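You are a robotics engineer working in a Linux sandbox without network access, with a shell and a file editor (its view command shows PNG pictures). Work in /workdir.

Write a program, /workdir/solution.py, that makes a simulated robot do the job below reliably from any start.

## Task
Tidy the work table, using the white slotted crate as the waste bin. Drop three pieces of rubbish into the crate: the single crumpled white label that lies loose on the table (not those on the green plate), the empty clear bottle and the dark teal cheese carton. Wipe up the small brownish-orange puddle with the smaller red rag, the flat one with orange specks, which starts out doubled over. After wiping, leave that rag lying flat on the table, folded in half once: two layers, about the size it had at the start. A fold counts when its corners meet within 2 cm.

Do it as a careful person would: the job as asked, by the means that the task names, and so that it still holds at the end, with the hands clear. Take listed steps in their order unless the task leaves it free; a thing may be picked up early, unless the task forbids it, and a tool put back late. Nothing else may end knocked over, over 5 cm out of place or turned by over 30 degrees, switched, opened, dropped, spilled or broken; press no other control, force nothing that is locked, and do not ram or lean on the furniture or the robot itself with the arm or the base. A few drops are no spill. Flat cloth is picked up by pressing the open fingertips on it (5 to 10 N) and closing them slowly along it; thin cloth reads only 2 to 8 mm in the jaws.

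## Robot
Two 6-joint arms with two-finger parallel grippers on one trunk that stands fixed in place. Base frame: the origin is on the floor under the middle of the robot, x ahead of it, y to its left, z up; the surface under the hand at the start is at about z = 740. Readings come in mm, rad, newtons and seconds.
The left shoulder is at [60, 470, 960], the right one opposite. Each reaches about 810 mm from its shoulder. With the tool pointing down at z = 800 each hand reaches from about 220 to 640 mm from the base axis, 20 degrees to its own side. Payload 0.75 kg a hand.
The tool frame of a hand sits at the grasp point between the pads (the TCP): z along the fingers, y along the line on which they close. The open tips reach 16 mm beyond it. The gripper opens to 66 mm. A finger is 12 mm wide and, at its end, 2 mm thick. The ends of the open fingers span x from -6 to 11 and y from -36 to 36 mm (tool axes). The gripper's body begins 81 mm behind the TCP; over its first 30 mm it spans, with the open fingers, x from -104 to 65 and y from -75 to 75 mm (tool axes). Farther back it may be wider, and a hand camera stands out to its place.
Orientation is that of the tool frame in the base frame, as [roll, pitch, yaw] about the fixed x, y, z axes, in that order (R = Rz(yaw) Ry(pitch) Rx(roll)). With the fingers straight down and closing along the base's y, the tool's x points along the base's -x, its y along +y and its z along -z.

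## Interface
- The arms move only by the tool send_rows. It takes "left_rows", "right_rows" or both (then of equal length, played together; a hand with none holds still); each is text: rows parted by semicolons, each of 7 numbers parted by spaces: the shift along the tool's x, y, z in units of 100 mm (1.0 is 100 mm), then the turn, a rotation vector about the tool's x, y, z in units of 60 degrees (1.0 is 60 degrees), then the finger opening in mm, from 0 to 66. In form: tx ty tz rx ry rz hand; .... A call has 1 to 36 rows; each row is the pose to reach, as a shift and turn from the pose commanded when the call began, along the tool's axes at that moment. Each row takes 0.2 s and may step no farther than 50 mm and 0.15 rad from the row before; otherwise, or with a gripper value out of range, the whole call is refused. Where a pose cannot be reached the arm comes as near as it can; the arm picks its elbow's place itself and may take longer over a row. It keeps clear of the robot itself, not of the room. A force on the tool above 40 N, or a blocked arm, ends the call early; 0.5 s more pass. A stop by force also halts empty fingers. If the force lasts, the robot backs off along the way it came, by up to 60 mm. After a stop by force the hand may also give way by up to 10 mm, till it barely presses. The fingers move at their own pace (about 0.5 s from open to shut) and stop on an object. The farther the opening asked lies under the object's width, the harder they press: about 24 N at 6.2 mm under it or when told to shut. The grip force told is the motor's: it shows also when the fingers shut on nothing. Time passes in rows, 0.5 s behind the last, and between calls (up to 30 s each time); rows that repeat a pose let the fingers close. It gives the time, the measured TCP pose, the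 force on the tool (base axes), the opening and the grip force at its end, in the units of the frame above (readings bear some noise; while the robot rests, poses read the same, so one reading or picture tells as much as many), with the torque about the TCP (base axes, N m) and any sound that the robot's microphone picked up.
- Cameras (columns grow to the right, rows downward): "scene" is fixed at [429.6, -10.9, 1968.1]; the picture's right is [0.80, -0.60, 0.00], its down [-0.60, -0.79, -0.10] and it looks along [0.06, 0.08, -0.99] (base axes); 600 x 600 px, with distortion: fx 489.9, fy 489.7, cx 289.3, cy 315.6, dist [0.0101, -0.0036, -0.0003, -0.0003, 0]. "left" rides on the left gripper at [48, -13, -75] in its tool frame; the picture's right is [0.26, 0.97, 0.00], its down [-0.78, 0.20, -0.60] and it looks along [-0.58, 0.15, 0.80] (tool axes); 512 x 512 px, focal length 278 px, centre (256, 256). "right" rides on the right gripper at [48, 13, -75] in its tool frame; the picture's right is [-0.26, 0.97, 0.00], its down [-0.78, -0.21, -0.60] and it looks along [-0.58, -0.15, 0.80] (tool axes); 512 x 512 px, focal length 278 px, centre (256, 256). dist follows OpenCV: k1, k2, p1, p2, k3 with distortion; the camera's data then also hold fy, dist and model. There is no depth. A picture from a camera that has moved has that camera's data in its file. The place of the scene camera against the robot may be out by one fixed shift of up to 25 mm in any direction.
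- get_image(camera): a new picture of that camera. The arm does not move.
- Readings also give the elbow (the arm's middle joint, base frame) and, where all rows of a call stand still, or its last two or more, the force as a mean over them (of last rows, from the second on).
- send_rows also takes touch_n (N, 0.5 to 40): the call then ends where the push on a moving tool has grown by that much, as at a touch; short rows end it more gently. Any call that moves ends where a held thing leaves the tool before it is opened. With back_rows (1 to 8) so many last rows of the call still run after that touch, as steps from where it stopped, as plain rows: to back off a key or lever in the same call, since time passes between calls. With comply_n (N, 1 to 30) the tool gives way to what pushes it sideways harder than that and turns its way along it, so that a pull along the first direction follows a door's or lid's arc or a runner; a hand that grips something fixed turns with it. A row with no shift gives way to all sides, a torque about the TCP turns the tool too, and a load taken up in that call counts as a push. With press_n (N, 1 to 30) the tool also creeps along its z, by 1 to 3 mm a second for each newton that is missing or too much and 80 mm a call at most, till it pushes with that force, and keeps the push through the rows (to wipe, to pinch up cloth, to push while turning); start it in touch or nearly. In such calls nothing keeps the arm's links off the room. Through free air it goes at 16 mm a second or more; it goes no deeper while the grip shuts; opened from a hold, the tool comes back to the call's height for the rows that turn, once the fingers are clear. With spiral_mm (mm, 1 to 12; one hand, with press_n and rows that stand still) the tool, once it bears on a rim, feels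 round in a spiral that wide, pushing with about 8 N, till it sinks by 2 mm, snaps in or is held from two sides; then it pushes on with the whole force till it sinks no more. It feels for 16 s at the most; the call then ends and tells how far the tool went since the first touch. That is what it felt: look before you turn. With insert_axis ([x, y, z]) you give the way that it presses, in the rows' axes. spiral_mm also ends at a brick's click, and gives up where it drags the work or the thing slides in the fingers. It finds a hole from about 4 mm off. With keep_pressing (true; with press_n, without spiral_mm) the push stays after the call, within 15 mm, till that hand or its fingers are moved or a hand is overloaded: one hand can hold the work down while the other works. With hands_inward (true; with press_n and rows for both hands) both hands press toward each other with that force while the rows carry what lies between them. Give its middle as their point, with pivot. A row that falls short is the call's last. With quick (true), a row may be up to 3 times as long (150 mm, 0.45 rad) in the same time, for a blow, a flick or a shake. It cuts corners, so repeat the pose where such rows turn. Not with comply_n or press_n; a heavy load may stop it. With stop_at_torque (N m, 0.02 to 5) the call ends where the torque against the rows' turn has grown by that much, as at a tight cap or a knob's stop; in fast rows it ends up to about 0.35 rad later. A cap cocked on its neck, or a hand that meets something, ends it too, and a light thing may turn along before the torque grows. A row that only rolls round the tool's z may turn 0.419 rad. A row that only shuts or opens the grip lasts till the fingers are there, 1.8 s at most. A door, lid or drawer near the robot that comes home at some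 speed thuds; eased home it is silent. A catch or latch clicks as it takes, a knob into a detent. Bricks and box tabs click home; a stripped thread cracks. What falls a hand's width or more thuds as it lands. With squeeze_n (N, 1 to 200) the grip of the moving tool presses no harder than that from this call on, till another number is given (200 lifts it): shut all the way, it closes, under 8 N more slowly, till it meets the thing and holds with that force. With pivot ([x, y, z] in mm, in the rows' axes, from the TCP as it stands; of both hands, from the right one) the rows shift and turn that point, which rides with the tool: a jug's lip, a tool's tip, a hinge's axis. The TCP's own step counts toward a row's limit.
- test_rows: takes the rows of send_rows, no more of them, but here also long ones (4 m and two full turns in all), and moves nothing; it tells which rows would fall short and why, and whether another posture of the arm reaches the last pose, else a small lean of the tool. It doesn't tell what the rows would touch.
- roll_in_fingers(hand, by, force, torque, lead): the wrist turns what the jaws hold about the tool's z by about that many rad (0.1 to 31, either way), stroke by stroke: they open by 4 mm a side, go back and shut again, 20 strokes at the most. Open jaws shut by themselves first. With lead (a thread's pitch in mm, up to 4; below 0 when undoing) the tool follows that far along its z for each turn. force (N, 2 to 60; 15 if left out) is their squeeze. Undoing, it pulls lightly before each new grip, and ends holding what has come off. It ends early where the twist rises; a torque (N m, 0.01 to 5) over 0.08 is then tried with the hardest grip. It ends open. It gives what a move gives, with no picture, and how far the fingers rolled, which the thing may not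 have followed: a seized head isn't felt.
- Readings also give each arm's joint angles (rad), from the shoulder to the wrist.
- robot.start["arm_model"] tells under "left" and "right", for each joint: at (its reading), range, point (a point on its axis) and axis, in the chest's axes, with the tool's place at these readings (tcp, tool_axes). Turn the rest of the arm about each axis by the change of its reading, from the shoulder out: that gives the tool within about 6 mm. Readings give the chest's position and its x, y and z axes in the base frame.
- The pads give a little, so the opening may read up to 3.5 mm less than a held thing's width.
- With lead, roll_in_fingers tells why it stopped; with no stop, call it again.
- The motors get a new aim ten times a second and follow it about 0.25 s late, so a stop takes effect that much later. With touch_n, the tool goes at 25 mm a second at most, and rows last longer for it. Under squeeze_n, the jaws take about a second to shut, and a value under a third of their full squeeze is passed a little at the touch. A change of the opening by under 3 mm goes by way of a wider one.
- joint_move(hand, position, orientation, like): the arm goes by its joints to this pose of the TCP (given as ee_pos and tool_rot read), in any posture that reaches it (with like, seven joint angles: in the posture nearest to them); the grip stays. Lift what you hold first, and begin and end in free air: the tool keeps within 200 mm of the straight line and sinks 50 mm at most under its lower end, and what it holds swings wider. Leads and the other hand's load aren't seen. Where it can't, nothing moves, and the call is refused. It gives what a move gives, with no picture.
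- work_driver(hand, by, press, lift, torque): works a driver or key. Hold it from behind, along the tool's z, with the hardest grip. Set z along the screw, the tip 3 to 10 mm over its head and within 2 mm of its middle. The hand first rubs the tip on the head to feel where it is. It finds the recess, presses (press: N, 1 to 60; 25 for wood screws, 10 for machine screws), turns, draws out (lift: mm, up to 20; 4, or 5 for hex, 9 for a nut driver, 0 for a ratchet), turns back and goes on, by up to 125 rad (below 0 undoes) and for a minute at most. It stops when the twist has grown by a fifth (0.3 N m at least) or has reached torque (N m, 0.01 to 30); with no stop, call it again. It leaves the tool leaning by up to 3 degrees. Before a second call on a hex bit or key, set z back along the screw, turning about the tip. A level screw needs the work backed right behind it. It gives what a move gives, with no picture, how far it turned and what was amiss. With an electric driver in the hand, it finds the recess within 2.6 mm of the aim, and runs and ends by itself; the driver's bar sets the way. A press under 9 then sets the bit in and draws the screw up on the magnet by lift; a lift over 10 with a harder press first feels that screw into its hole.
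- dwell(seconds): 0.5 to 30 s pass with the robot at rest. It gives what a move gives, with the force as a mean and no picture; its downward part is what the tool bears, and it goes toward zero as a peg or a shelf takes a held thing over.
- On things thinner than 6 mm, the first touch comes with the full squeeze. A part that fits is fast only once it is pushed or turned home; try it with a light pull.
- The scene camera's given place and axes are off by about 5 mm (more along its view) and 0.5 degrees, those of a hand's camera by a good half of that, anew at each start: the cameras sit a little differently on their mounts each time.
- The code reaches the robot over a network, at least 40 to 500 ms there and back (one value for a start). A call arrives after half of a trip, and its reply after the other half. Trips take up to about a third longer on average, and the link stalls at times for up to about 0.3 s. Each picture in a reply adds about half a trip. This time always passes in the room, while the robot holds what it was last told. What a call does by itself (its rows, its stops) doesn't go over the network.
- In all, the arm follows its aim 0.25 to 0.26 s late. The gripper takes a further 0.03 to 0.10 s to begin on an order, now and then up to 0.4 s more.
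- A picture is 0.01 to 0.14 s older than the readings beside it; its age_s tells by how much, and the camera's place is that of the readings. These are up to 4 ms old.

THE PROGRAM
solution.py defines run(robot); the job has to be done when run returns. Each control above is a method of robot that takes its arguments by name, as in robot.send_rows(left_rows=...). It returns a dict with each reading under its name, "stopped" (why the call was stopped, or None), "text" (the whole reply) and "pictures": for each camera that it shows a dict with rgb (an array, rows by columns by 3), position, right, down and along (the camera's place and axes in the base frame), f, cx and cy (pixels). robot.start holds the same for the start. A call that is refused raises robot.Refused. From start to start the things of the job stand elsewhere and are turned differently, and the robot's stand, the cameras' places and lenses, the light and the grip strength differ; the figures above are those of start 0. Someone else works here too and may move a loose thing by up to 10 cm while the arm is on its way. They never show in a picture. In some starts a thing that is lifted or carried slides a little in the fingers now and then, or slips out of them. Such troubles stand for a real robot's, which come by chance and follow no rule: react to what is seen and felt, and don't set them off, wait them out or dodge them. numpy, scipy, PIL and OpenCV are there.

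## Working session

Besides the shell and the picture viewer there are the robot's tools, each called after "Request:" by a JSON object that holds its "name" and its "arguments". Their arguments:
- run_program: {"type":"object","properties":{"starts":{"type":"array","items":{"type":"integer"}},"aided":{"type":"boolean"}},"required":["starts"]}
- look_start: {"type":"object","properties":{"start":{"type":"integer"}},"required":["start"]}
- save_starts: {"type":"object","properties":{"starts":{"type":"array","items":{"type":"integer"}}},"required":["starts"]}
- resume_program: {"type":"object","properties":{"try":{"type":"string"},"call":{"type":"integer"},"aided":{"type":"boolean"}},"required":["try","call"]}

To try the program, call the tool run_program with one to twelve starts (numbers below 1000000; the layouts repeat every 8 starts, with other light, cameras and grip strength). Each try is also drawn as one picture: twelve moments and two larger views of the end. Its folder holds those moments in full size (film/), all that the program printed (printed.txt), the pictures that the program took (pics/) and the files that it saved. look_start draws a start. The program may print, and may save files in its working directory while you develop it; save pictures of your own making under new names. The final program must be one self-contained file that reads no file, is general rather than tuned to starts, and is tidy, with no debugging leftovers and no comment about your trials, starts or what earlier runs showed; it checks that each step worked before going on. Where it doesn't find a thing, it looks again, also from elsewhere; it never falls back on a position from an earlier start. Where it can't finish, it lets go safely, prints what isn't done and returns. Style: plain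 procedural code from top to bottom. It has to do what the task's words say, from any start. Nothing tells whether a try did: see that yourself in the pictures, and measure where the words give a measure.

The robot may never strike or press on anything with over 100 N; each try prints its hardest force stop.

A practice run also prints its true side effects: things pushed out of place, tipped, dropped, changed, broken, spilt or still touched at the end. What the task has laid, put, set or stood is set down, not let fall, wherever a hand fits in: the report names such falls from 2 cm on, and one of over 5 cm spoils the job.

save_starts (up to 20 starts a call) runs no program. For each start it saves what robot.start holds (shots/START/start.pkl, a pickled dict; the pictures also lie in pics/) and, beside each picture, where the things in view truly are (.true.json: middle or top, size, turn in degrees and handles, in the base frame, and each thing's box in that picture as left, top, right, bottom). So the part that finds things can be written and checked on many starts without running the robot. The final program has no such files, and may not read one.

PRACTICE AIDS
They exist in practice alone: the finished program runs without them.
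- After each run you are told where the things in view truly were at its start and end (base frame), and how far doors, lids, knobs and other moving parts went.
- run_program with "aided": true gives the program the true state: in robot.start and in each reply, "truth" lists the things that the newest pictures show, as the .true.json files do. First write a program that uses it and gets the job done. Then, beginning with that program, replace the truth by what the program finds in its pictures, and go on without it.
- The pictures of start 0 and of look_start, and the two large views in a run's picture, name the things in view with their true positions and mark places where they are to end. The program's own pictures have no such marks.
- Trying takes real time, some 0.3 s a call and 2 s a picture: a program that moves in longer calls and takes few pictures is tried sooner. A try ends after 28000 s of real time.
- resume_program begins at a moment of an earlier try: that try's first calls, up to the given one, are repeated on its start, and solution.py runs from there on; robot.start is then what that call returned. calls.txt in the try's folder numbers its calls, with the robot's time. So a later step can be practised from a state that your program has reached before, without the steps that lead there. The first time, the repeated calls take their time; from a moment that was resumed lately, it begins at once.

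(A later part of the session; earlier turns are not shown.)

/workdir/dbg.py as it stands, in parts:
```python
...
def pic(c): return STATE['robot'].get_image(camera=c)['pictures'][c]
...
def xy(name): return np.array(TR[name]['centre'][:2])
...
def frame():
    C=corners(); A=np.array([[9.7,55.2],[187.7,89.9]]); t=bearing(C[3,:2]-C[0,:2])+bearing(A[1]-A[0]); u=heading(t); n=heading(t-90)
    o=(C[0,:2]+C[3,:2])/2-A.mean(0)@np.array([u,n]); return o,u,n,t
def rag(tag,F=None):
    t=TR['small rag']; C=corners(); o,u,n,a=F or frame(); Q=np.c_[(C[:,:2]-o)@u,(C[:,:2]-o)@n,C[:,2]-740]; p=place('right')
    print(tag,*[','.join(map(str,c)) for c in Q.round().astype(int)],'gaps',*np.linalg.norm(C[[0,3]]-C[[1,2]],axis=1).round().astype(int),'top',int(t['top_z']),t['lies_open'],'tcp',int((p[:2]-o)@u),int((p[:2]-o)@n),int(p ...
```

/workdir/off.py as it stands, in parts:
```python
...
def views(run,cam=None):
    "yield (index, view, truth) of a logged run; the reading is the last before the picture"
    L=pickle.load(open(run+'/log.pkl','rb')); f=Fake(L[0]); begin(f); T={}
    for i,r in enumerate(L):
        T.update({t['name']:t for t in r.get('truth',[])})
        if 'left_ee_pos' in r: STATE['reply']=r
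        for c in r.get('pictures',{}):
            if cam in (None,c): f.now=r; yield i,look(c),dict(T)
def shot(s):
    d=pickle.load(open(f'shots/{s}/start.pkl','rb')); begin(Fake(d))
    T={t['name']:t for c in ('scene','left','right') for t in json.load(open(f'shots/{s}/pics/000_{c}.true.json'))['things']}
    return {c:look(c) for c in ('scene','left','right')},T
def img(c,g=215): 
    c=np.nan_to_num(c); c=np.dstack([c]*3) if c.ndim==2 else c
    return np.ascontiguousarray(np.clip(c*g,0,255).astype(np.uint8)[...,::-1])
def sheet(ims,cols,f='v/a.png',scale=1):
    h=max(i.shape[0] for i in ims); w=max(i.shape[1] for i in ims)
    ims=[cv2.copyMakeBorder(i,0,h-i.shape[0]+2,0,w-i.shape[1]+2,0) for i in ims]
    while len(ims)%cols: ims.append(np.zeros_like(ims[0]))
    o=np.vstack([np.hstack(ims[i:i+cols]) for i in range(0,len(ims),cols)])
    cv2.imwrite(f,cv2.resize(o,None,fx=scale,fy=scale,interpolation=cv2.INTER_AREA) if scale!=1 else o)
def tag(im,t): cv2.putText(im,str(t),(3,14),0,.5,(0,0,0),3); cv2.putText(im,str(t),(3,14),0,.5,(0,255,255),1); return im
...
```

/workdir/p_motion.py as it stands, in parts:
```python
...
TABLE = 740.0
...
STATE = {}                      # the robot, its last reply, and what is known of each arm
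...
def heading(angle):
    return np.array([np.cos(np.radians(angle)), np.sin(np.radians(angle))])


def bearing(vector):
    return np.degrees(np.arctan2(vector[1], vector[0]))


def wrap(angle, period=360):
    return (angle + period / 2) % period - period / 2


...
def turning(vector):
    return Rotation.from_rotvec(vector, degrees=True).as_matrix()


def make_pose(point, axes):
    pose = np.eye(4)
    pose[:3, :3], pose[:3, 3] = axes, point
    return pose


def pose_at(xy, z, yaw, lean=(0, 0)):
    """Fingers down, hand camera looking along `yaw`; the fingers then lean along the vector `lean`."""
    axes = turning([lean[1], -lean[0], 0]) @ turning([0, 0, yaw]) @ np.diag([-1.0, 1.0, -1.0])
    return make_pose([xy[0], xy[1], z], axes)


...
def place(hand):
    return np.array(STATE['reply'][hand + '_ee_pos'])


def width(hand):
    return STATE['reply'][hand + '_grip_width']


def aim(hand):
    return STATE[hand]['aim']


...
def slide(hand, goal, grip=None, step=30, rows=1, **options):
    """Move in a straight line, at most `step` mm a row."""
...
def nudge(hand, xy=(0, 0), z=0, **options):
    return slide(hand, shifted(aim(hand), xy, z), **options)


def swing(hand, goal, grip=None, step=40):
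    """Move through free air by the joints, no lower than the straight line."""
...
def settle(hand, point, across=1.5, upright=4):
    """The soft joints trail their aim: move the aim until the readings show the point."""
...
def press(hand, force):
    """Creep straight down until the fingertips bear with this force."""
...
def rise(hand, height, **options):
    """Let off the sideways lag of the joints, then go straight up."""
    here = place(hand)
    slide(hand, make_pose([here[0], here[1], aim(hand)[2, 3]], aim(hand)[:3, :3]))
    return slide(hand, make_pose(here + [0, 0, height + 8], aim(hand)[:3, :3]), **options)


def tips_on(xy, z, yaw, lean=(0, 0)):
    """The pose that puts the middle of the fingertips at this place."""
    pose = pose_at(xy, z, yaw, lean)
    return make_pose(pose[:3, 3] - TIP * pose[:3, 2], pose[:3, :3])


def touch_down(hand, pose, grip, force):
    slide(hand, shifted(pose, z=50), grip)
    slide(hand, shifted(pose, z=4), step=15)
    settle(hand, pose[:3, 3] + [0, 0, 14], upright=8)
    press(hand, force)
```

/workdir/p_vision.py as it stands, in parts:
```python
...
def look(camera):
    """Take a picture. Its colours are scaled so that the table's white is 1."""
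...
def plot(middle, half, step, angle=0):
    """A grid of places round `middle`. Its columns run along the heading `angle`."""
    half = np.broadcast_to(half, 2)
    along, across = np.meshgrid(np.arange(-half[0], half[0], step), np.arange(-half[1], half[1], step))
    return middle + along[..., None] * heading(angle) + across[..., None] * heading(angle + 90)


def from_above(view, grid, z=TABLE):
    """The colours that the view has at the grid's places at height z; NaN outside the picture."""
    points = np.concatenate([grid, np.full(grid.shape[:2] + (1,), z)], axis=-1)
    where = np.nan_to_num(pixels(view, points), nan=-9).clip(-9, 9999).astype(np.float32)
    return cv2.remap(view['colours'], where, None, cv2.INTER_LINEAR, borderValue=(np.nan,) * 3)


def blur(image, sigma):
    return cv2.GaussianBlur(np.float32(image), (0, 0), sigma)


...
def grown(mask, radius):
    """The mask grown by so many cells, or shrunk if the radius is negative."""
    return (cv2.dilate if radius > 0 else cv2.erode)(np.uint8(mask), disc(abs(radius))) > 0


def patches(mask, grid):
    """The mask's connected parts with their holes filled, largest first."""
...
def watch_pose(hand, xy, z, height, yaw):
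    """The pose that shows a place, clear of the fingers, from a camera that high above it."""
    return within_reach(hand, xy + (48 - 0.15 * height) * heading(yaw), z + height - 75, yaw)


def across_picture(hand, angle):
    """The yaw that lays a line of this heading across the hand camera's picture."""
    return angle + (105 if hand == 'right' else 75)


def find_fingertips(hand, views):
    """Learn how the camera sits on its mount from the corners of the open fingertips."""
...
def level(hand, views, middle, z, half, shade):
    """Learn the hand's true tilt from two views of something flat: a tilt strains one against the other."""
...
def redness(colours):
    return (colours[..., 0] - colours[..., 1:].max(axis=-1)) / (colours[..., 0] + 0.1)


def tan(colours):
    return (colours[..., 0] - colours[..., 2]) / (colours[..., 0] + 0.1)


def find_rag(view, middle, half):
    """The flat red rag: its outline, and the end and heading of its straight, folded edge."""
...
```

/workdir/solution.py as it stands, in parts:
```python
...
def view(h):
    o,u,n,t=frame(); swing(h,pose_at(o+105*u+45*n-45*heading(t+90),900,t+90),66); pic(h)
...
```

View /workdir/v/a.png

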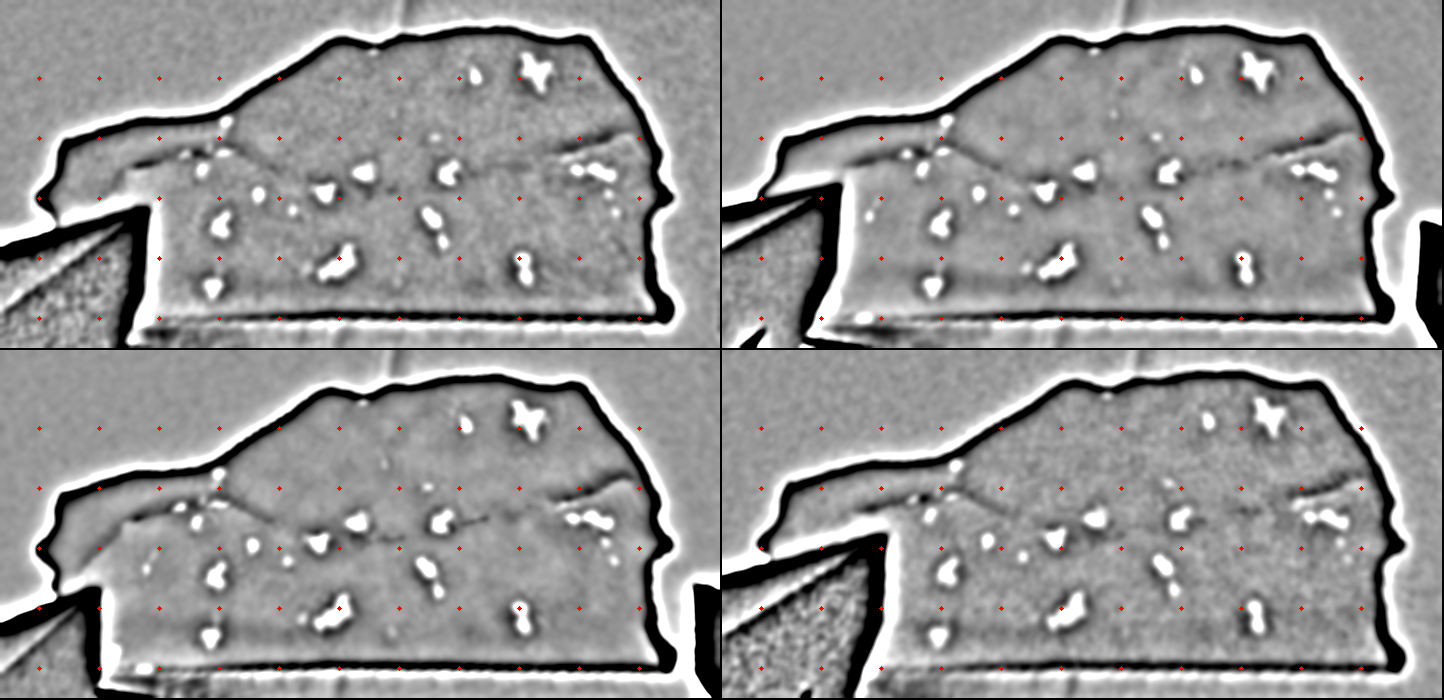

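```bash
cd /workdir && cat >> p_vision.py <<'E'


def bare(colours):
    """Where the colours are those of the bare table, in light or in shade."""
    return (np.ptp(colours, axis=-1) < 0.1) & (colours.min(axis=-1) > 0.55)


def find_puddle(view, middle, half):
    """The largest small brownish patch that has bare table round it."""
    step = 1.5 if view['camera'] == 'scene' else 0.75
    grid = plot(middle, half, step)
    colours = blur(from_above(view, grid), 1)
    wet = (tan(colours) > 0.09) & (redness(colours) > -0.02) & (redness(colours) < 0.25) & (colours[..., 1] > 0.35)
    for patch in patches(grown(grown(grown(wet, 3 / step), -5 / step), 2 / step), grid):
        if 500 < patch['area'] < 4000 and patch['long'] < 90:
            ring = grown(patch['mask'], 14 / step) & ~grown(patch['mask'], 6 / step)
            if bare(colours)[ring].mean() > 0.6:
                return patch
    return None
E
cat > t5.py <<'E'
from off import *
for s in range(16):
    V,T=shot(s); r=find_puddle(V['scene'],[430,0],[260,600]); print(s,r and (r['middle'],int(r['area'])),end='; ')
E
python3 t5.py; cat > x.py <<'E'
def shut(h,n,rows=8):
    for i in range(3):
        if nudge(h,grip=0,rows=rows,hold=3,press_n=n): break
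        STATE[h]['grip']=width(h); press(h,n)
def to(h,point,turn=0,step=4,upright=2):
    slide(h,make_pose(aim(h)[:3,3]+point-place(h),turning([0,0,turn])@aim(h)[:3,:3]),step=step); settle(h,point,across=2,upright=upright)
def tw(h): return Rotation.from_matrix(STATE[h]['twist']).as_rotvec(degrees=True)
def setlevel(h,views,*a):
    old=STATE[h]['twist']; ok=level(h,views,*a); A=STATE[h]['aim']; STATE[h]['aim']=make_pose(A[:3,3],STATE[h]['twist']@old.T@A[:3,:3]); return ok
def pair(h,p,z,H,ang,b=50):
    V=[]
    for k in (-1,1):
        swing(h,watch_pose(h,p+k*b*heading(ang),z,H,across_picture(h,ang)),66,hold=0) if 0 else swing(h,watch_pose(h,p+k*b*heading(ang),z,H,across_picture(h,ang)),66); V.append(look(h))
    return V
def see(h,r):
    c=r['origin']+107*r['along']+50*r['across']; swing(h,watch_pose(h,c,TABLE,280,across_picture(h,r['angle'])),66); return find_rag(look(h),c,200)
def at(r,a,b): return r['origin']+a*r['along']+b*r['across']
def tug(h,r,F,p,d,A,B,tilt,pull,L):
    # p: point on the flap edge, d: unit vector from flap to beyond the edge
    yaw=bearing(d)+90; yaw=yaw if abs(wrap(yaw-30))<90 else yaw+180
    touch_down(h,tips_on(p+(B-A)/2*d,TABLE,yaw,tilt*d),A+B,3); rag('touch',F); pic(h); shut(h,3); rag('pinch',F); q=place(h)
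    rise(h,L-8,step=5); settle(h,q+[0,0,L],across=3,upright=2); rag('lift',F); pic(h)
    to(h,q+np.r_[pull,L]); rag('pull',F); pic(h)
    to(h,q+np.r_[pull,4],upright=3); nudge(h,grip=A+B,rows=5); rise(h,40,step=10); rag('free',F)
def test(k):
    h='right'; swing('left',pose_at([310,540],1000,15)); swing(h,pose_at([310,-540],1000,-15)); S=look('scene')
    r=find_rag(S,[400,50],[250,300]); w=find_puddle(S,[430,0],[260,600])
    V=pair(h,w['middle'],TABLE,170,-10); ok=find_fingertips(h,V); w=find_puddle(V[1],w['middle'],90); print('tips',ok,STATE[h]['mount'])
    print('puddle',setlevel(h,V,w['middle'],TABLE,50,lambda c:np.clip(tan(c),0,.18)),tw(h)); w=find_puddle(V[1],w['middle'],90)
    swing(h,watch_pose(h,xy('cheese carton')-[0,40],775,170,across_picture(h,-10)),66); pic(h)
    r=see(h,r); print('rag',r['origin'],r['angle']); rag('start'); u,n=r['along'],r['across']
    touch_down(h,tips_on(at(r,113,72),TABLE,r['angle']+90),10,4)
    nudge(h,190*n-25*u,step=10,press_n=4); rag('wiped')
    if k in (0,3): rise(h,15,step=10); touch_down(h,tips_on(at(r,113-25,28+180),TABLE,r['angle']+90),10,4)
    nudge(h,-125*n+15*u,step=10,press_n=4); rise(h,40,step=10); r['origin']=at(r,-10,65); r=see(h,r); rag('back'); print('rag',r['origin'],r['angle']); F=frame(); u,n=r['along'],r['across']
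    T={0:2,1:2,3:6,5:-2}[k]
    tug(h,r,F,at(r,184,56),heading(r['angle']-75),13,8,T,-4*u+28*n,10); see(h,r)
    tug(h,r,F,at(r,42,52),heading(r['angle']-78),13,8,T,-14*u+6*n,8); see(h,r); rag('end',F)
E
cat p_motion.py p_vision.py dbg.py x.py > solution.py; python3 -c "import solution"
```

```text
0 (array([ 345.9, -190.3]), 1872); 1 (array([ 326.1, -128.8]), 1980); 2 (array([ 334.1, -139.3]), 1845); 3 (array([ 323.4, -172.3]), 1901); 4 (array([330.6, -23.8]), 1802); 5 (array([ 347.7, -176.6]), 1928); 6 (array([ 335.7, -120.7]), 1806); 7 (array([ 363.2, -169.9]), 1926); 8 (array([ 330.7, -164.1]), 2002); 9 (array([ 325.7, -133.5]), 1813); 10 (array([ 337.7, -130.8]), 1919); 11 (array([650.7, 580. ]), 2605); 12 (array([343. , -35.3]), 1858); 13 (array([ 351.6, -175.8]), 1851); 14 (array([ 328.9, -130.8]), 1968); 15 (array([ 352. , -176.4]), 1874); 
```

Request:
{"name": "run_program", "arguments": {"starts": [0,1,3,5], "aided": true}}

```text
start 0: the program ran to its end; ended at 122 s after 84 calls; force stops 0; side effects: none; picture: runs/017_start0/film.png
truly, at the start (base frame, mm): crumpled label middle [360.0, 200.0, 742.0], its own corners [[342.0, 220.0, 740.0], [338.0, 184.0, 742.0], [378.0, 180.0, 742.0], [382.0, 216.0, 740.0]], 100% lying open; slotted crate middle [785.0, 331.0, 812.0], turned -6.0 degrees; empty bottle middle [432.0, 248.0, 817.0], turned -44.0 degrees; cheese carton middle [320.0, 100.0, 757.0], turned -90.0 degrees; small rag middle [380.0, -20.0, 742.0], its own corners [[278.0, -24.0, 740.0], [300.0, -20.0, 743.0], [465.0, -64.0, 744.0], [446.0, -92.0, 740.0]], 69% lying open; white work table top [588.0, -83.0, 740.0], turned -90.0 degrees; bottle cap middle [432.0, 248.0, 888.0], turned -44.0 degrees; paper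 label middle [542.0, -141.0, 751.0], its own corners [[557.0, -165.0, 745.0], [565.0, -126.0, 748.0], [528.0, -119.0, 762.0], [518.0, -157.0, 753.0]], 100% lying open; paper label middle [526.0, -175.0, 750.0], its own corners [[505.0, -192.0, 756.0], [510.0, -152.0, 756.0], [548.0, -157.0, 746.0], [543.0, -197.0, 745.0]], 100% lying open; paper label middle [540.0, -151.0, 751.0], its own corners [[516.0, -141.0, 761.0], [552.0, -126.0, 752.0], [566.0, -162.0, 746.0], [528.0, -177.0, 749.0]], 100% lying open; glue cap middle [461.0, -271.0, 753.0], turned -56.0 degrees; paper label middle [537.0, -206.0, 748.0], its own corners [[516.0, -188.0, 753.0], [520.0, -228.0, 753.0], [559.0, -223.0, 746.0], [554.0, -184.0, 743.0]], 100% lying open; paper label middle [581.0, -115.0, 750.0], its own corners [[608.0, -107.0, 750.0], [573.0, -89.0, 759.0], [554.0, -123.0, 751.0], [589.0, -141.0, 743.0]], 100% lying open; bottle cap middle [690.0, -64.0, 888.0], turned -94.0 degrees; paper label middle [585.0, -125.0, 749.0], its own corners [[605.0, -106.0, 751.0], [604.0, -145.0, 744.0], [564.0, -144.0, 746.0], [566.0, -105.0, 754.0]], 100% lying open; paper label middle [554.0, -193.0, 745.0], its own corners [[566.0, -219.0, 744.0], [529.0, -205.0, 750.0], [543.0, -167.0, 746.0], [580.0, -182.0, 743.0]], 100% lying open
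truly, at the end (base frame, mm): crumpled label middle [360.0, 200.0, 742.0], its own corners [[342.0, 220.0, 740.0], [338.0, 184.0, 742.0], [378.0, 180.0, 742.0], [382.0, 216.0, 740.0]], 100% lying open; slotted crate middle [785.0, 331.0, 812.0], turned -6.0 degrees; empty bottle middle [432.0, 248.0, 817.0], turned -44.0 degrees; cheese carton middle [320.0, 100.0, 757.0], turned -90.0 degrees; small rag middle [360.0, -78.0, 743.0], its own corners [[261.0, -67.0, 744.0], [276.0, -77.0, 742.0], [435.0, -144.0, 745.0], [422.0, -143.0, 740.0]], 57% lying open; white work table top [588.0, -83.0, 740.0], turned -90.0 degrees; paper label middle [542.0, -141.0, 751.0], its own corners [[557.0, -165.0, 745.0], [565.0, -126.0, 748.0], [528.0, -119.0, 762.0], [518.0, -157.0, 753.0]], 100% lying open; paper label middle [526.0, -175.0, 750.0], its own corners [[505.0, -192.0, 756.0], [510.0, -152.0, 756.0], [548.0, -157.0, 746.0], [543.0, -197.0, 745.0]], 100% lying open; paper label middle [540.0, -151.0, 751.0], its own corners [[516.0, -141.0, 761.0], [552.0, -126.0, 752.0], [566.0, -162.0, 746.0], [528.0, -177.0, 749.0]], 100% lying open; glue cap middle [461.0, -271.0, 753.0], turned -56.0 degrees; paper label middle [537.0, -206.0, 748.0], its own corners [[516.0, -188.0, 753.0], [520.0, -228.0, 753.0], [559.0, -223.0, 746.0], [554.0, -184.0, 743.0]], 100% lying open; paper label middle [581.0, -115.0, 750.0], its own corners [[608.0, -107.0, 750.0], [573.0, -89.0, 759.0], [554.0, -123.0, 751.0], [589.0, -141.0, 743.0]], 100% lying open; paper label middle [567.0, -169.0, 746.0], its own corners [[545.0, -187.0, 746.0], [585.0, -191.0, 744.0], [589.0, -151.0, 745.0], [549.0, -148.0, 749.0]], 100% lying open; paper label middle [554.0, -193.0, 745.0], its own corners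 [[566.0, -219.0, 744.0], [529.0, -205.0, 750.0], [543.0, -167.0, 746.0], [580.0, -182.0, 743.0]], 100% lying open; paper label middle [585.0, -125.0, 749.0], its own corners [[605.0, -106.0, 751.0], [604.0, -145.0, 744.0], [564.0, -144.0, 746.0], [566.0, -105.0, 754.0]], 100% lying open; paper label middle [545.0, -218.0, 748.0], its own corners [[521.0, -204.0, 751.0], [531.0, -242.0, 753.0], [569.0, -233.0, 746.0], [559.0, -194.0, 745.0]], 100% lying open
tips True [-3.5  3.1 -0.9]
puddle False [0. 0. 0.]
rag [282.7  48.1] 345.6129
start 10,55,0 31,47,3 201,59,4 188,90,0 gaps 23 34 top 751 0.69 tcp 117 55 932 g 66.0 o 278 32 a -11
wiped 10,55,0 32,48,3 201,60,4 187,90,0 gaps 23 33 top 751 0.68 tcp 109 64 758 g 9.6 o 207 -140 a -4
back 11,55,0 31,48,3 201,59,4 187,90,0 gaps 22 34 top 752 0.67 tcp 102 47 934 g 65.7 o 254 -19 a -8
rag [257.7  -5.8] 348.07703
touch 11,55,0 31,48,3 202,57,6 188,89,0 gaps 22 35 top 753 0.67 tcp 182 46 758 g 20.4 
pinch 12,47,0 33,42,3 194,54,14 185,93,0 gaps 21 42 top 756 0.65 tcp 182 45 758 g 1.5 
lift 12,47,0 34,44,3 193,52,27 185,96,0 gaps 22 52 top 767 0.66 tcp 183 43 770 g 1.5 
pull 14,43,0 31,48,3 193,80,25 185,96,0 gaps 18 31 top 765 0.56 tcp 177 72 770 g 1.5 
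free 14,43,0 30,50,3 198,95,5 185,96,0 gaps 18 14 top 755 0.58 tcp 172 78 797 g 21.0 
touch 14,43,0 30,50,1 198,95,5 185,96,0 gaps 18 14 top 755 0.59 tcp 40 34 759 g 20.7 
pinch 17,49,6 35,54,5 198,95,5 185,96,0 gaps 18 14 top 755 0.57 tcp 40 33 758 g 1.2 
lift 14,46,4 30,53,2 198,95,5 185,96,0 gaps 18 14 top 755 0.58 tcp 40 33 765 g 0.0 
pull 14,46,4 30,53,2 198,95,5 185,96,0 gaps 18 14 top 755 0.57 tcp 26 38 764 g 0.0 
free 14,46,4 30,53,2 198,95,5 185,96,0 gaps 18 14 top 755 0.57 tcp 23 43 805 g 21.0 
end 14,46,4 30,53,2 198,95,5 185,96,0 gaps 18 14 top 755 0.57 tcp 102 37 936 g 66.0

start 1: the program ran to its end; ended at 122 s after 77 calls; force stops 0; side effects: none; picture: runs/017_start1/film.png
truly, at the start (base frame, mm): crumpled label middle [360.0, 250.0, 742.0], its own corners [[342.0, 270.0, 740.0], [338.0, 234.0, 742.0], [378.0, 230.0, 742.0], [382.0, 266.0, 740.0]], 100% lying open; slotted crate middle [785.0, 295.0, 812.0], turned -91.0 degrees; empty bottle middle [426.0, 203.0, 817.0], turned -29.0 degrees; cheese carton middle [320.0, 150.0, 757.0], turned -90.0 degrees; small rag middle [380.0, 30.0, 742.0], its own corners [[278.0, 26.0, 740.0], [300.0, 30.0, 743.0], [465.0, -14.0, 744.0], [446.0, -42.0, 740.0]], 69% lying open; white work table top [588.0, -33.0, 740.0], turned -90.0 degrees; bottle cap middle [426.0, 203.0, 888.0], turned -29.0 degrees; paper label middle [526.0, -125.0, 750.0], its own corners [[505.0, -142.0, 756.0], [510.0, -102.0, 756.0], [548.0, -107.0, 746.0], [543.0, -147.0, 745.0]], 100% lying open; glue cap middle [461.0, -221.0, 753.0], turned -56.0 degrees; paper label middle [542.0, -91.0, 751.0], its own corners [[557.0, -115.0, 745.0], [565.0, -76.0, 748.0], [528.0, -69.0, 762.0], [518.0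, -107.0, 753.0]], 100% lying open; paper label middle [540.0, -101.0, 751.0], its own corners [[516.0, -91.0, 761.0], [552.0, -76.0, 752.0], [566.0, -112.0, 746.0], [528.0, -127.0, 749.0]], 100% lying open; paper label middle [537.0, -156.0, 748.0], its own corners [[516.0, -138.0, 753.0], [520.0, -178.0, 753.0], [559.0, -173.0, 746.0], [554.0, -134.0, 743.0]], 100% lying open; paper label middle [565.0, -113.0, 745.0], its own corners [[575.0, -139.0, 744.0], [591.0, -102.0, 744.0], [554.0, -87.0, 749.0], [539.0, -124.0, 748.0]], 100% lying open; paper label middle [581.0, -65.0, 750.0], its own corners [[608.0, -57.0, 750.0], [573.0, -39.0, 759.0], [554.0, -73.0, 751.0], [589.0, -91.0, 743.0]], 100% lying open; paper label middle [545.0, -168.0, 748.0], its own corners [[521.0, -154.0, 751.0], [531.0, -192.0, 753.0], [569.0, -183.0, 746.0], [559.0, -144.0, 745.0]], 100% lying open; paper label middle [554.0, -143.0, 745.0], its own corners [[566.0, -169.0, 744.0], [529.0, -155.0, 750.0], [543.0, -117.0, 746.0], [580.0, -132.0, 743.0]], 100% lying open
truly, at the end (base frame, mm): crumpled label middle [360.0, 250.0, 742.0], its own corners [[342.0, 270.0, 740.0], [338.0, 234.0, 742.0], [378.0, 230.0, 742.0], [382.0, 266.0, 740.0]], 100% lying open; slotted crate middle [785.0, 295.0, 812.0], turned -91.0 degrees; empty bottle middle [426.0, 203.0, 817.0], turned -29.0 degrees; cheese carton middle [320.0, 150.0, 757.0], turned -90.0 degrees; small rag middle [355.0, -39.0, 743.0], its own corners [[259.0, -62.0, 742.0], [271.0, -42.0, 746.0], [440.0, -79.0, 743.0], [431.0, -98.0, 740.0]], 65% lying open; white work table top [588.0, -33.0, 740.0], turned -90.0 degrees; bottle cap middle [426.0, 203.0, 888.0], turned -29.0 degrees; paper label middle [526.0, -125.0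, 750.0], its own corners [[505.0, -142.0, 756.0], [510.0, -102.0, 756.0], [548.0, -107.0, 746.0], [543.0, -147.0, 745.0]], 100% lying open; paper label middle [542.0, -91.0, 751.0], its own corners [[557.0, -115.0, 745.0], [565.0, -76.0, 748.0], [528.0, -69.0, 762.0], [518.0, -107.0, 753.0]], 100% lying open; paper label middle [540.0, -101.0, 751.0], its own corners [[516.0, -91.0, 761.0], [552.0, -76.0, 752.0], [566.0, -112.0, 746.0], [528.0, -127.0, 749.0]], 100% lying open; glue cap middle [461.0, -221.0, 753.0], turned -56.0 degrees; paper label middle [537.0, -156.0, 748.0], its own corners [[516.0, -138.0, 753.0], [520.0, -178.0, 753.0], [559.0, -173.0, 746.0], [554.0, -134.0, 743.0]], 100% lying open; paper label middle [565.0, -113.0, 745.0], its own corners [[575.0, -139.0, 744.0], [591.0, -102.0, 744.0], [554.0, -87.0, 749.0], [539.0, -124.0, 748.0]], 100% lying open; paper label middle [581.0, -65.0, 750.0], its own corners [[608.0, -57.0, 750.0], [573.0, -39.0, 759.0], [554.0, -73.0, 751.0], [589.0, -91.0, 743.0]], 100% lying open; paper label middle [554.0, -143.0, 745.0], its own corners [[566.0, -169.0, 744.0], [529.0, -155.0, 750.0], [543.0, -117.0, 746.0], [580.0, -132.0, 743.0]], 100% lying open; paper label middle [567.0, -119.0, 746.0], its own corners [[545.0, -137.0, 746.0], [585.0, -141.0, 744.0], [589.0, -101.0, 745.0], [549.0, -98.0, 749.0]], 100% lying open
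tips True [-2.1 -0.7  3.1]
puddle True [ 1.5  0.6 -0. ]
rag [286.3  98.4] 348.7508
start 10,55,0 31,47,3 201,59,4 188,90,0 gaps 23 34 top 751 0.69 tcp 94 51 923 g 65.9 o 278 82 a -11
wiped 10,55,0 31,48,3 201,59,4 187,90,0 gaps 22 34 top 751 0.68 tcp 117 55 757 g 10.5 o 225 -81 a -12
back 11,55,0 32,47,3 200,60,4 187,90,0 gaps 23 33 top 751 0.67 tcp 108 22 931 g 65.6 o 252 7 a -6
rag [261.3  22.4] 353.077
touch 11,55,0 32,47,3 201,60,2 187,90,0 gaps 23 33 top 751 0.67 tcp 193 35 758 g 20.5 
pinch 11,49,0 32,43,3 203,48,10 186,92,1 gaps 23 48 top 756 0.67 tcp 192 33 757 g 1.6 
lift 11,50,0 32,43,3 204,63,5 188,91,0 gaps 23 33 top 752 0.68 tcp 191 36 764 g 0.0 
pull 11,50,0 32,43,3 204,63,5 188,91,0 gaps 23 33 top 752 0.68 tcp 189 61 766 g 0.0 
free 11,50,0 32,43,3 204,64,4 188,91,0 gaps 23 32 top 752 0.68 tcp 185 67 794 g 21.1 
touch 13,47,0 34,41,4 204,64,4 188,92,0 gaps 23 32 top 751 0.68 tcp 48 30 758 g 20.5 
pinch 20,58,1 39,37,12 204,64,4 188,92,0 gaps 30 32 top 756 0.64 tcp 49 28 758 g 1.4 
lift 18,61,0 39,38,21 204,62,4 188,91,0 gaps 37 33 top 762 0.65 tcp 49 29 766 g 1.4 
pull 15,71,2 24,43,20 197,59,4 189,84,0 gaps 35 27 top 770 0.57 tcp 34 34 765 g 1.4 
free 14,68,2 24,47,6 196,65,3 189,84,0 gaps 24 21 top 757 0.65 tcp 33 39 800 g 20.8 
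end 14,68,2 24,47,6 196,65,3 189,84,0 gaps 24 21 top 757 0.65 tcp 111 28 936 g 65.6

start 3: the program ran to its end; ended at 130 s after 84 calls; force stops 0; side effects: none; picture: runs/017_start3/film.png
truly, at the start (base frame, mm): crumpled label middle [360.0, 200.0, 742.0], its own corners [[342.0, 220.0, 740.0], [338.0, 184.0, 742.0], [378.0, 180.0, 742.0], [382.0, 216.0, 740.0]], 100% lying open; slotted crate middle [751.0, 328.0, 812.0], turned -99.0 degrees; empty bottle middle [443.0, 228.0, 817.0], turned -32.0 degrees; cheese carton middle [320.0, 100.0, 757.0], turned -90.0 degrees; small rag middle [380.0, -20.0, 742.0], its own corners [[278.0, -24.0, 740.0], [300.0, -20.0, 743.0], [465.0, -64.0, 744.0], [446.0, -92.0, 740.0]], 69% lying open; white work table top [588.0, -83.0, 740.0], turned -90.0 degrees; bottle cap middle [443.0, 228.0, 888.0], turned -32.0 degrees; paper label middle [526.0, -175.0, 750.0], its own corners [[505.0, -192.0, 756.0], [510.0, -152.0, 756.0], [548.0, -157.0, 746.0], [543.0, -197.0, 745.0]], 100% lying open; paper label middle [542.0, -141.0, 751.0], its own corners [[557.0, -165.0, 745.0], [565.0, -126.0, 748.0], [528.0, -119.0, 762.0], [518.0, -157.0, 753.0]], 100% lying open; paper label middle [540.0, -151.0, 751.0], its own corners [[516.0, -141.0, 761.0], [552.0, -126.0, 752.0], [566.0, -162.0, 746.0], [528.0, -177.0, 749.0]], 100% lying open; glue cap middle [461.0, -271.0, 753.0], turned -56.0 degrees; paper label middle [537.0, -206.0, 748.0], its own corners [[516.0, -188.0, 753.0], [520.0, -228.0, 753.0], [559.0, -223.0, 746.0], [554.0, -184.0, 743.0]], 100% lying open; paper label middle [581.0, -115.0, 750.0], its own corners [[608.0, -107.0, 750.0], [573.0, -89.0, 759.0], [554.0, -123.0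, 751.0], [589.0, -141.0, 743.0]], 100% lying open; paper label middle [565.0, -163.0, 745.0], its own corners [[575.0, -189.0, 744.0], [591.0, -152.0, 744.0], [554.0, -137.0, 749.0], [539.0, -174.0, 748.0]], 100% lying open; paper label middle [554.0, -193.0, 745.0], its own corners [[566.0, -219.0, 744.0], [529.0, -205.0, 750.0], [543.0, -167.0, 746.0], [580.0, -182.0, 743.0]], 100% lying open; paper label middle [545.0, -218.0, 748.0], its own corners [[521.0, -204.0, 751.0], [531.0, -242.0, 753.0], [569.0, -233.0, 746.0], [559.0, -194.0, 745.0]], 100% lying open
truly, at the end (base frame, mm): crumpled label middle [360.0, 200.0, 742.0], its own corners [[342.0, 220.0, 740.0], [338.0, 184.0, 742.0], [378.0, 180.0, 742.0], [382.0, 216.0, 740.0]], 100% lying open; slotted crate middle [751.0, 328.0, 812.0], turned -99.0 degrees; empty bottle middle [443.0, 228.0, 817.0], turned -32.0 degrees; cheese carton middle [320.0, 100.0, 757.0], turned -90.0 degrees; small rag middle [348.0, -78.0, 743.0], its own corners [[261.0, -119.0, 742.0], [280.0, -108.0, 744.0], [438.0, -100.0, 744.0], [411.0, -131.0, 740.0]], 60% lying open; white work table top [588.0, -83.0, 740.0], turned -90.0 degrees; paper label middle [542.0, -141.0, 751.0], its own corners [[557.0, -165.0, 745.0], [565.0, -126.0, 748.0], [528.0, -119.0, 762.0], [518.0, -157.0, 753.0]], 100% lying open; paper label middle [526.0, -175.0, 750.0], its own corners [[505.0, -192.0, 756.0], [510.0, -152.0, 756.0], [548.0, -157.0, 746.0], [543.0, -197.0, 745.0]], 100% lying open; paper label middle [540.0, -151.0, 751.0], its own corners [[516.0, -141.0, 761.0], [552.0, -126.0, 752.0], [566.0, -162.0, 746.0], [528.0, -177.0, 749.0]], 100% lying open; glue cap middle [461.0, -271.0, 753.0], turned -56.0 degrees; bottle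 cap middle [443.0, 228.0, 888.0], turned -32.0 degrees; paper label middle [537.0, -206.0, 748.0], its own corners [[516.0, -188.0, 753.0], [520.0, -228.0, 753.0], [559.0, -223.0, 746.0], [554.0, -184.0, 743.0]], 100% lying open; paper label middle [581.0, -115.0, 750.0], its own corners [[608.0, -107.0, 750.0], [573.0, -89.0, 759.0], [554.0, -123.0, 751.0], [589.0, -141.0, 743.0]], 100% lying open; paper label middle [565.0, -163.0, 745.0], its own corners [[575.0, -189.0, 744.0], [591.0, -152.0, 744.0], [554.0, -137.0, 749.0], [539.0, -174.0, 748.0]], 100% lying open; paper label middle [554.0, -193.0, 745.0], its own corners [[566.0, -219.0, 744.0], [529.0, -205.0, 750.0], [543.0, -167.0, 746.0], [580.0, -182.0, 743.0]], 100% lying open; paper label middle [567.0, -169.0, 746.0], its own corners [[545.0, -187.0, 746.0], [585.0, -191.0, 744.0], [589.0, -151.0, 745.0], [549.0, -148.0, 749.0]], 100% lying open
tips True [-5.3 -0.6  3. ]
puddle True [ 1.1 -0.1 -0. ]
rag [271.   55.5] 347.08908
start 10,55,0 31,47,3 201,59,4 188,90,0 gaps 23 34 top 751 0.69 tcp 93 46 930 g 66.1 o 278 32 a -11
wiped 12,56,3 32,49,3 199,58,4 185,89,0 gaps 21 34 top 767 0.61 tcp 100 65 759 g 9.9 o 189 -192 a 27
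back 19,57,2 41,50,3 208,51,5 178,88,0 gaps 23 48 top 757 0.63 tcp 114 29 934 g 66.1 o 223 -92 a 23
rag [212.8 -56.3] 19.322033
touch 20,54,2 40,47,3 209,50,5 178,87,0 gaps 21 48 top 757 0.63 tcp 184 26 761 g 20.6 
pinch 20,44,2 42,41,3 209,63,4 173,95,0 gaps 22 49 top 758 0.63 tcp 185 27 759 g 0.0 
lift 21,44,2 42,40,4 210,64,4 174,95,0 gaps 22 48 top 759 0.63 tcp 185 27 768 g 0.0 
pull 21,25,2 44,26,3 197,91,4 157,109,0 gaps 22 45 top 758 0.62 tcp 178 56 766 g 0.0 
free 21,25,2 44,26,3 194,92,4 157,109,0 gaps 22 41 top 757 0.61 tcp 173 59 798 g 20.9 
touch 22,26,1 44,25,4 194,92,4 157,109,0 gaps 22 41 top 757 0.62 tcp 42 12 761 g 20.6 
pinch 25,37,1 47,35,4 194,92,4 157,109,0 gaps 23 41 top 762 0.59 tcp 42 12 760 g 0.0 
lift 24,39,2 46,37,4 194,92,4 157,109,0 gaps 22 41 top 762 0.6 tcp 42 12 768 g 0.0 
pull 24,39,2 46,37,4 194,92,4 157,109,0 gaps 22 41 top 762 0.6 tcp 29 17 768 g 0.0 
free 24,39,2 46,37,4 194,92,4 157,109,0 gaps 22 41 top 762 0.6 tcp 25 20 808 g 20.6 
end 24,39,2 46,37,4 194,92,4 157,109,0 gaps 22 41 top 762 0.6 tcp 103 13 940 g 65.5

start 5: the program ran to its end; ended at 99 s after 70 calls; force stops 0; side effects: none; picture: runs/017_start5/film.png
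truly, at the start (base frame, mm): crumpled label middle [360.0, 200.0, 742.0], its own corners [[342.0, 220.0, 740.0], [338.0, 183.0, 742.0], [378.0, 180.0, 742.0], [382.0, 216.0, 740.0]], 100% lying open; slotted crate middle [708.0, 359.0, 812.0], turned -61.0 degrees; empty bottle middle [521.0, 8.0, 817.0], turned 78.0 degrees; cheese carton middle [320.0, 100.0, 757.0], turned -90.0 degrees; small rag middle [380.0, -20.0, 742.0], its own corners [[278.0, -24.0, 740.0], [300.0, -20.0, 743.0], [465.0, -64.0, 744.0], [446.0, -92.0, 740.0]], 69% lying open; white work table top [587.0, -84.0, 740.0], turned -90.0 degrees; bottle cap middle [521.0, 8.0, 888.0], turned 78.0 degrees; paper label middle [526.0, -175.0, 750.0], its own corners [[505.0, -192.0, 756.0], [510.0, -153.0, 756.0], [548.0, -157.0, 746.0], [543.0, -197.0, 745.0]], 100% lying open; paper label middle [542.0, -142.0, 751.0], its own corners [[557.0, -165.0, 745.0], [565.0, -126.0, 748.0], [528.0, -120.0, 762.0], [518.0, -157.0, 753.0]], 100% lying open; paper label middle [540.0, -152.0, 751.0], its own corners [[516.0, -141.0, 761.0], [552.0, -126.0, 752.0], [566.0, -163.0, 746.0], [528.0, -177.0, 749.0]], 100% lying open; glue cap middle [461.0, -271.0, 753.0], turned -57.0 degrees; paper label middle [537.0, -206.0, 748.0], its own corners [[516.0, -188.0, 753.0], [520.0, -228.0, 753.0], [559.0, -224.0, 746.0], [554.0, -184.0, 743.0]], 100% lying open; paper label middle [581.0, -115.0, 750.0], its own corners [[608.0, -107.0, 750.0], [573.0, -89.0, 759.0], [554.0, -123.0, 751.0], [589.0, -141.0, 743.0]], 100% lying open; paper label middle [565.0, -163.0, 745.0], its own corners [[575.0, -189.0, 744.0], [591.0, -152.0, 744.0], [554.0, -137.0, 749.0], [539.0, -174.0, 748.0]], 100% lying open;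 bottle cap middle [690.0, -64.0, 888.0], turned -94.0 degrees; paper label middle [554.0, -193.0, 745.0], its own corners [[566.0, -219.0, 744.0], [529.0, -205.0, 750.0], [543.0, -168.0, 746.0], [580.0, -182.0, 743.0]], 100% lying open
truly, at the end (base frame, mm): crumpled label middle [360.0, 200.0, 742.0], its own corners [[342.0, 220.0, 740.0], [338.0, 183.0, 742.0], [378.0, 180.0, 742.0], [382.0, 216.0, 740.0]], 100% lying open; slotted crate middle [708.0, 359.0, 812.0], turned -61.0 degrees; empty bottle middle [521.0, 8.0, 817.0], turned 78.0 degrees; cheese carton middle [320.0, 100.0, 757.0], turned -90.0 degrees; small rag middle [348.0, -102.0, 744.0], its own corners [[252.0, -71.0, 743.0], [272.0, -75.0, 749.0], [410.0, -174.0, 757.0], [373.0, -177.0, 740.0]], 56% lying open; white work table top [587.0, -84.0, 740.0], turned -90.0 degrees; bottle cap middle [521.0, 8.0, 888.0], turned 78.0 degrees; paper label middle [526.0, -175.0, 750.0], its own corners [[505.0, -192.0, 756.0], [510.0, -153.0, 756.0], [548.0, -157.0, 746.0], [543.0, -197.0, 745.0]], 100% lying open; paper label middle [542.0, -142.0, 751.0], its own corners [[557.0, -165.0, 745.0], [565.0, -126.0, 748.0], [528.0, -120.0, 762.0], [518.0, -157.0, 753.0]], 100% lying open; paper label middle [540.0, -152.0, 751.0], its own corners [[516.0, -141.0, 761.0], [552.0, -126.0, 752.0], [566.0, -163.0, 746.0], [528.0, -177.0, 749.0]], 100% lying open; glue cap middle [461.0, -271.0, 753.0], turned -57.0 degrees; paper label middle [537.0, -206.0, 748.0], its own corners [[516.0, -188.0, 753.0], [520.0, -228.0, 753.0], [559.0, -224.0, 746.0], [554.0, -184.0, 743.0]], 100% lying open; paper label middle [565.0, -163.0, 745.0], its own corners [[575.0, -189.0, 744.0], [591.0, -152.0, 744.0], [554.0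, -137.0, 749.0], [539.0, -174.0, 748.0]], 100% lying open; paper label middle [554.0, -193.0, 745.0], its own corners [[566.0, -219.0, 744.0], [529.0, -205.0, 750.0], [543.0, -168.0, 746.0], [580.0, -182.0, 743.0]], 100% lying open; paper label middle [545.0, -219.0, 748.0], its own corners [[521.0, -204.0, 751.0], [531.0, -243.0, 753.0], [569.0, -233.0, 746.0], [559.0, -194.0, 745.0]], 100% lying open; paper label middle [567.0, -169.0, 746.0], its own corners [[545.0, -187.0, 746.0], [585.0, -191.0, 744.0], [589.0, -151.0, 745.0], [549.0, -148.0, 749.0]], 100% lying open
tips True [-6.5  3.1  2.1]
puddle False [0. 0. 0.]
rag [281.   42.7] 345.6786
start 10,55,0 31,47,3 201,59,4 188,90,0 gaps 23 34 top 751 0.69 tcp 116 44 928 g 66.0 o 278 32 a -11
wiped 10,55,0 31,48,3 201,59,4 187,90,0 gaps 22 34 top 751 0.68 tcp 109 68 757 g 9.9 o 208 -139 a -7
back 15,56,1 34,47,3 204,58,18 182,89,12 gaps 21 38 top 758 0.64 tcp 106 29 940 g 66.0 o 256 -28 a -18
rag [264.7 -18.1] 336.35333
touch 15,56,1 34,47,3 204,61,10 185,89,1 gaps 21 35 top 752 0.64 tcp 183 57 758 g 21.3 
pinch 18,53,3 38,45,3 193,51,23 178,73,6 gaps 21 32 top 763 0.58 tcp 184 54 758 g 1.8 
lift 19,53,2 39,45,3 192,50,31 175,73,1 gaps 21 41 top 771 0.58 tcp 182 53 766 g 1.8 
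pull 23,35,0 42,34,3 187,76,33 169,100,0 gaps 20 45 top 773 0.53 tcp 177 81 769 g 1.8 
free 24,34,0 43,33,3 199,98,21 164,107,1 gaps 20 41 top 761 0.57 tcp 173 84 803 g 21.3 
touch 24,32,0 44,31,4 199,98,21 164,107,1 gaps 20 41 top 761 0.56 tcp 42 37 758 g 21.1 
pinch 26,39,2 46,35,7 199,98,19 164,107,1 gaps 21 40 top 759 0.54 tcp 42 36 757 g 1.5 
lift 25,39,11 45,36,15 198,98,18 164,109,1 gaps 21 40 top 763 0.54 tcp 42 37 766 g 1.5 
pull 12,44,11 32,39,15 192,91,16 158,105,0 gaps 20 40 top 762 0.54 tcp 28 41 766 g 1.5 
free 9,41,3 29,39,9 191,90,17 157,105,0 gaps 21 41 top 758 0.56 tcp 26 44 805 g 20.9 
end 9,41,3 29,39,9 191,90,17 157,105,0 gaps 21 41 top 758 0.56 tcp 103 41 938 g 65.8
```

```bash
cd /workdir && cat > t6.py <<'E'
from off import *
out=[]
for s in (0,1,3,5):
    vs=[v for i,v,T in views(f'runs/017_start{s}','right')]
    for j in (1,2,6,7,8): 
        c=vs[j]['colours']; 
        if j>2: c=c[90:340,130:380]; c=c**0.8*1.15
        out.append(tag(cv2.resize(img(c),(320,320),interpolation=cv2.INTER_AREA if j<3 else cv2.INTER_CUBIC),f'{s}/{j}'))
sheet(out,5)
E
python3 t6.py; python3 cal.py 'runs/017_*/pics/*right.png'
```

```text
0 017_start0/000_right 30 rot [-2.3  1.3  2.4] dp [10 10 14] at [ 239  -35 1145] look -15
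0 017_start0/011_right 97 rot [-0.9 -2.4  3. ] dp [-5 -2  3] at [305  21 939] look 77
0 017_start0/013_right 23 rot [-1.9 -2.8  2.9] dp [-9 -1 12] at [ 376  -94 1008] look 79
0 017_start0/074_right 19 rot [-1.7 -3.4  3. ] dp [-12   0   8] at [ 343 -120 1012] look 78
0 017_start0/101_right 16 rot [-1.3 -1.   3.2] dp [-1 -1  6] at [ 342 -121 1013] look 79
1 017_start1/000_right 47 rot [-0.8  0.7  1.1] dp [-9 -4  4] at [ 241   -8 1145] look -15
1 017_start1/006_right 24 rot [-0.1  1.4 -0.3] dp [ 2 -8 -1] at [ 265 -150  914] look 79
1 017_start1/011_right 103 rot [-0.1  0.5  0.4] dp [ 4 -8 -4] at [297  55 924] look 75
1 017_start1/013_right 35 rot [-0.2  1.5  0.9] dp [ 4 -9  3] at [350 -37 998] look 77
1 017_start1/031_right 25 rot [0.6 1.4 0.6] dp [  2 -11   0] at [ 348  -74 1011] look 78
1 017_start1/066_right 30 rot [-1.   1.8  0.9] dp [ 5 -4  6] at [ 355  -83 1011] look 83
1 017_start1/095_right 32 rot [-0.4  1.7  0.6] dp [ 4 -9  7] at [ 354  -81 1014] look 83
3 017_start3/000_right 26 rot [-0.7 -5.5  0. ] dp [-19  -7 -18] at [ 235  -47 1145] look -15
3 017_start3/006_right 25 rot [ 20.7 -24.5 -11.4] dp [ -934470 -1284483     -294] at [ 263 -192  912] look 79
3 017_start3/011_right 87 rot [-2.1 -4.9  0.6] dp [-7  3 -5] at [303  19 940] look 77
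3 017_start3/013_right 20 rot [-1.9 -8.5  0.3] dp [-26   0  -2] at [ 352  -80 1007] look 79
3 017_start3/079_right 21 rot [ 23.7 -42.2 -27.3] dp [-1030071 -1047481     -809] at [ 345 -109 1014] look 110
3 017_start3/105_right 18 rot [ 28.  -21.8  -2.5] dp [ -480530 -1235305   329860] at [ 340 -108 1017] look 111
5 017_start5/000_right 40 rot [ 1.7 -4.9  3. ] dp [-23 -12 -19] at [ 237  -45 1145] look -15
5 017_start5/006_right 21 rot [-0.4 -2.   3.1] dp [-5  0 -1] at [ 284 -199  913] look 79
5 017_start5/009_right 18 rot [-1.  -2.   3.2] dp [-6  1  4] at [ 381 -213  912] look 80
5 017_start5/011_right 115 rot [-0.6 -2.1  2.8] dp [-4  2  1] at [305  17 938] look 77
5 017_start5/013_right 36 rot [-1.5 -3.1  2.6] dp [-11   6   7] at [ 376  -83 1005] look 79
5 017_start5/027_right 26 rot [-0.9 -1.7  2.8] dp [-6  2  3] at [ 338 -139 1017] look 76
5 017_start5/057_right 26 rot [-0.  -0.8  2.7] dp [-2 -1 -3] at [ 325 -146 1014] look 66
5 017_start5/086_right 30 rot [-0.7 -1.5  2.8] dp [-4  1  2] at [ 324 -146 1014] look 67
```

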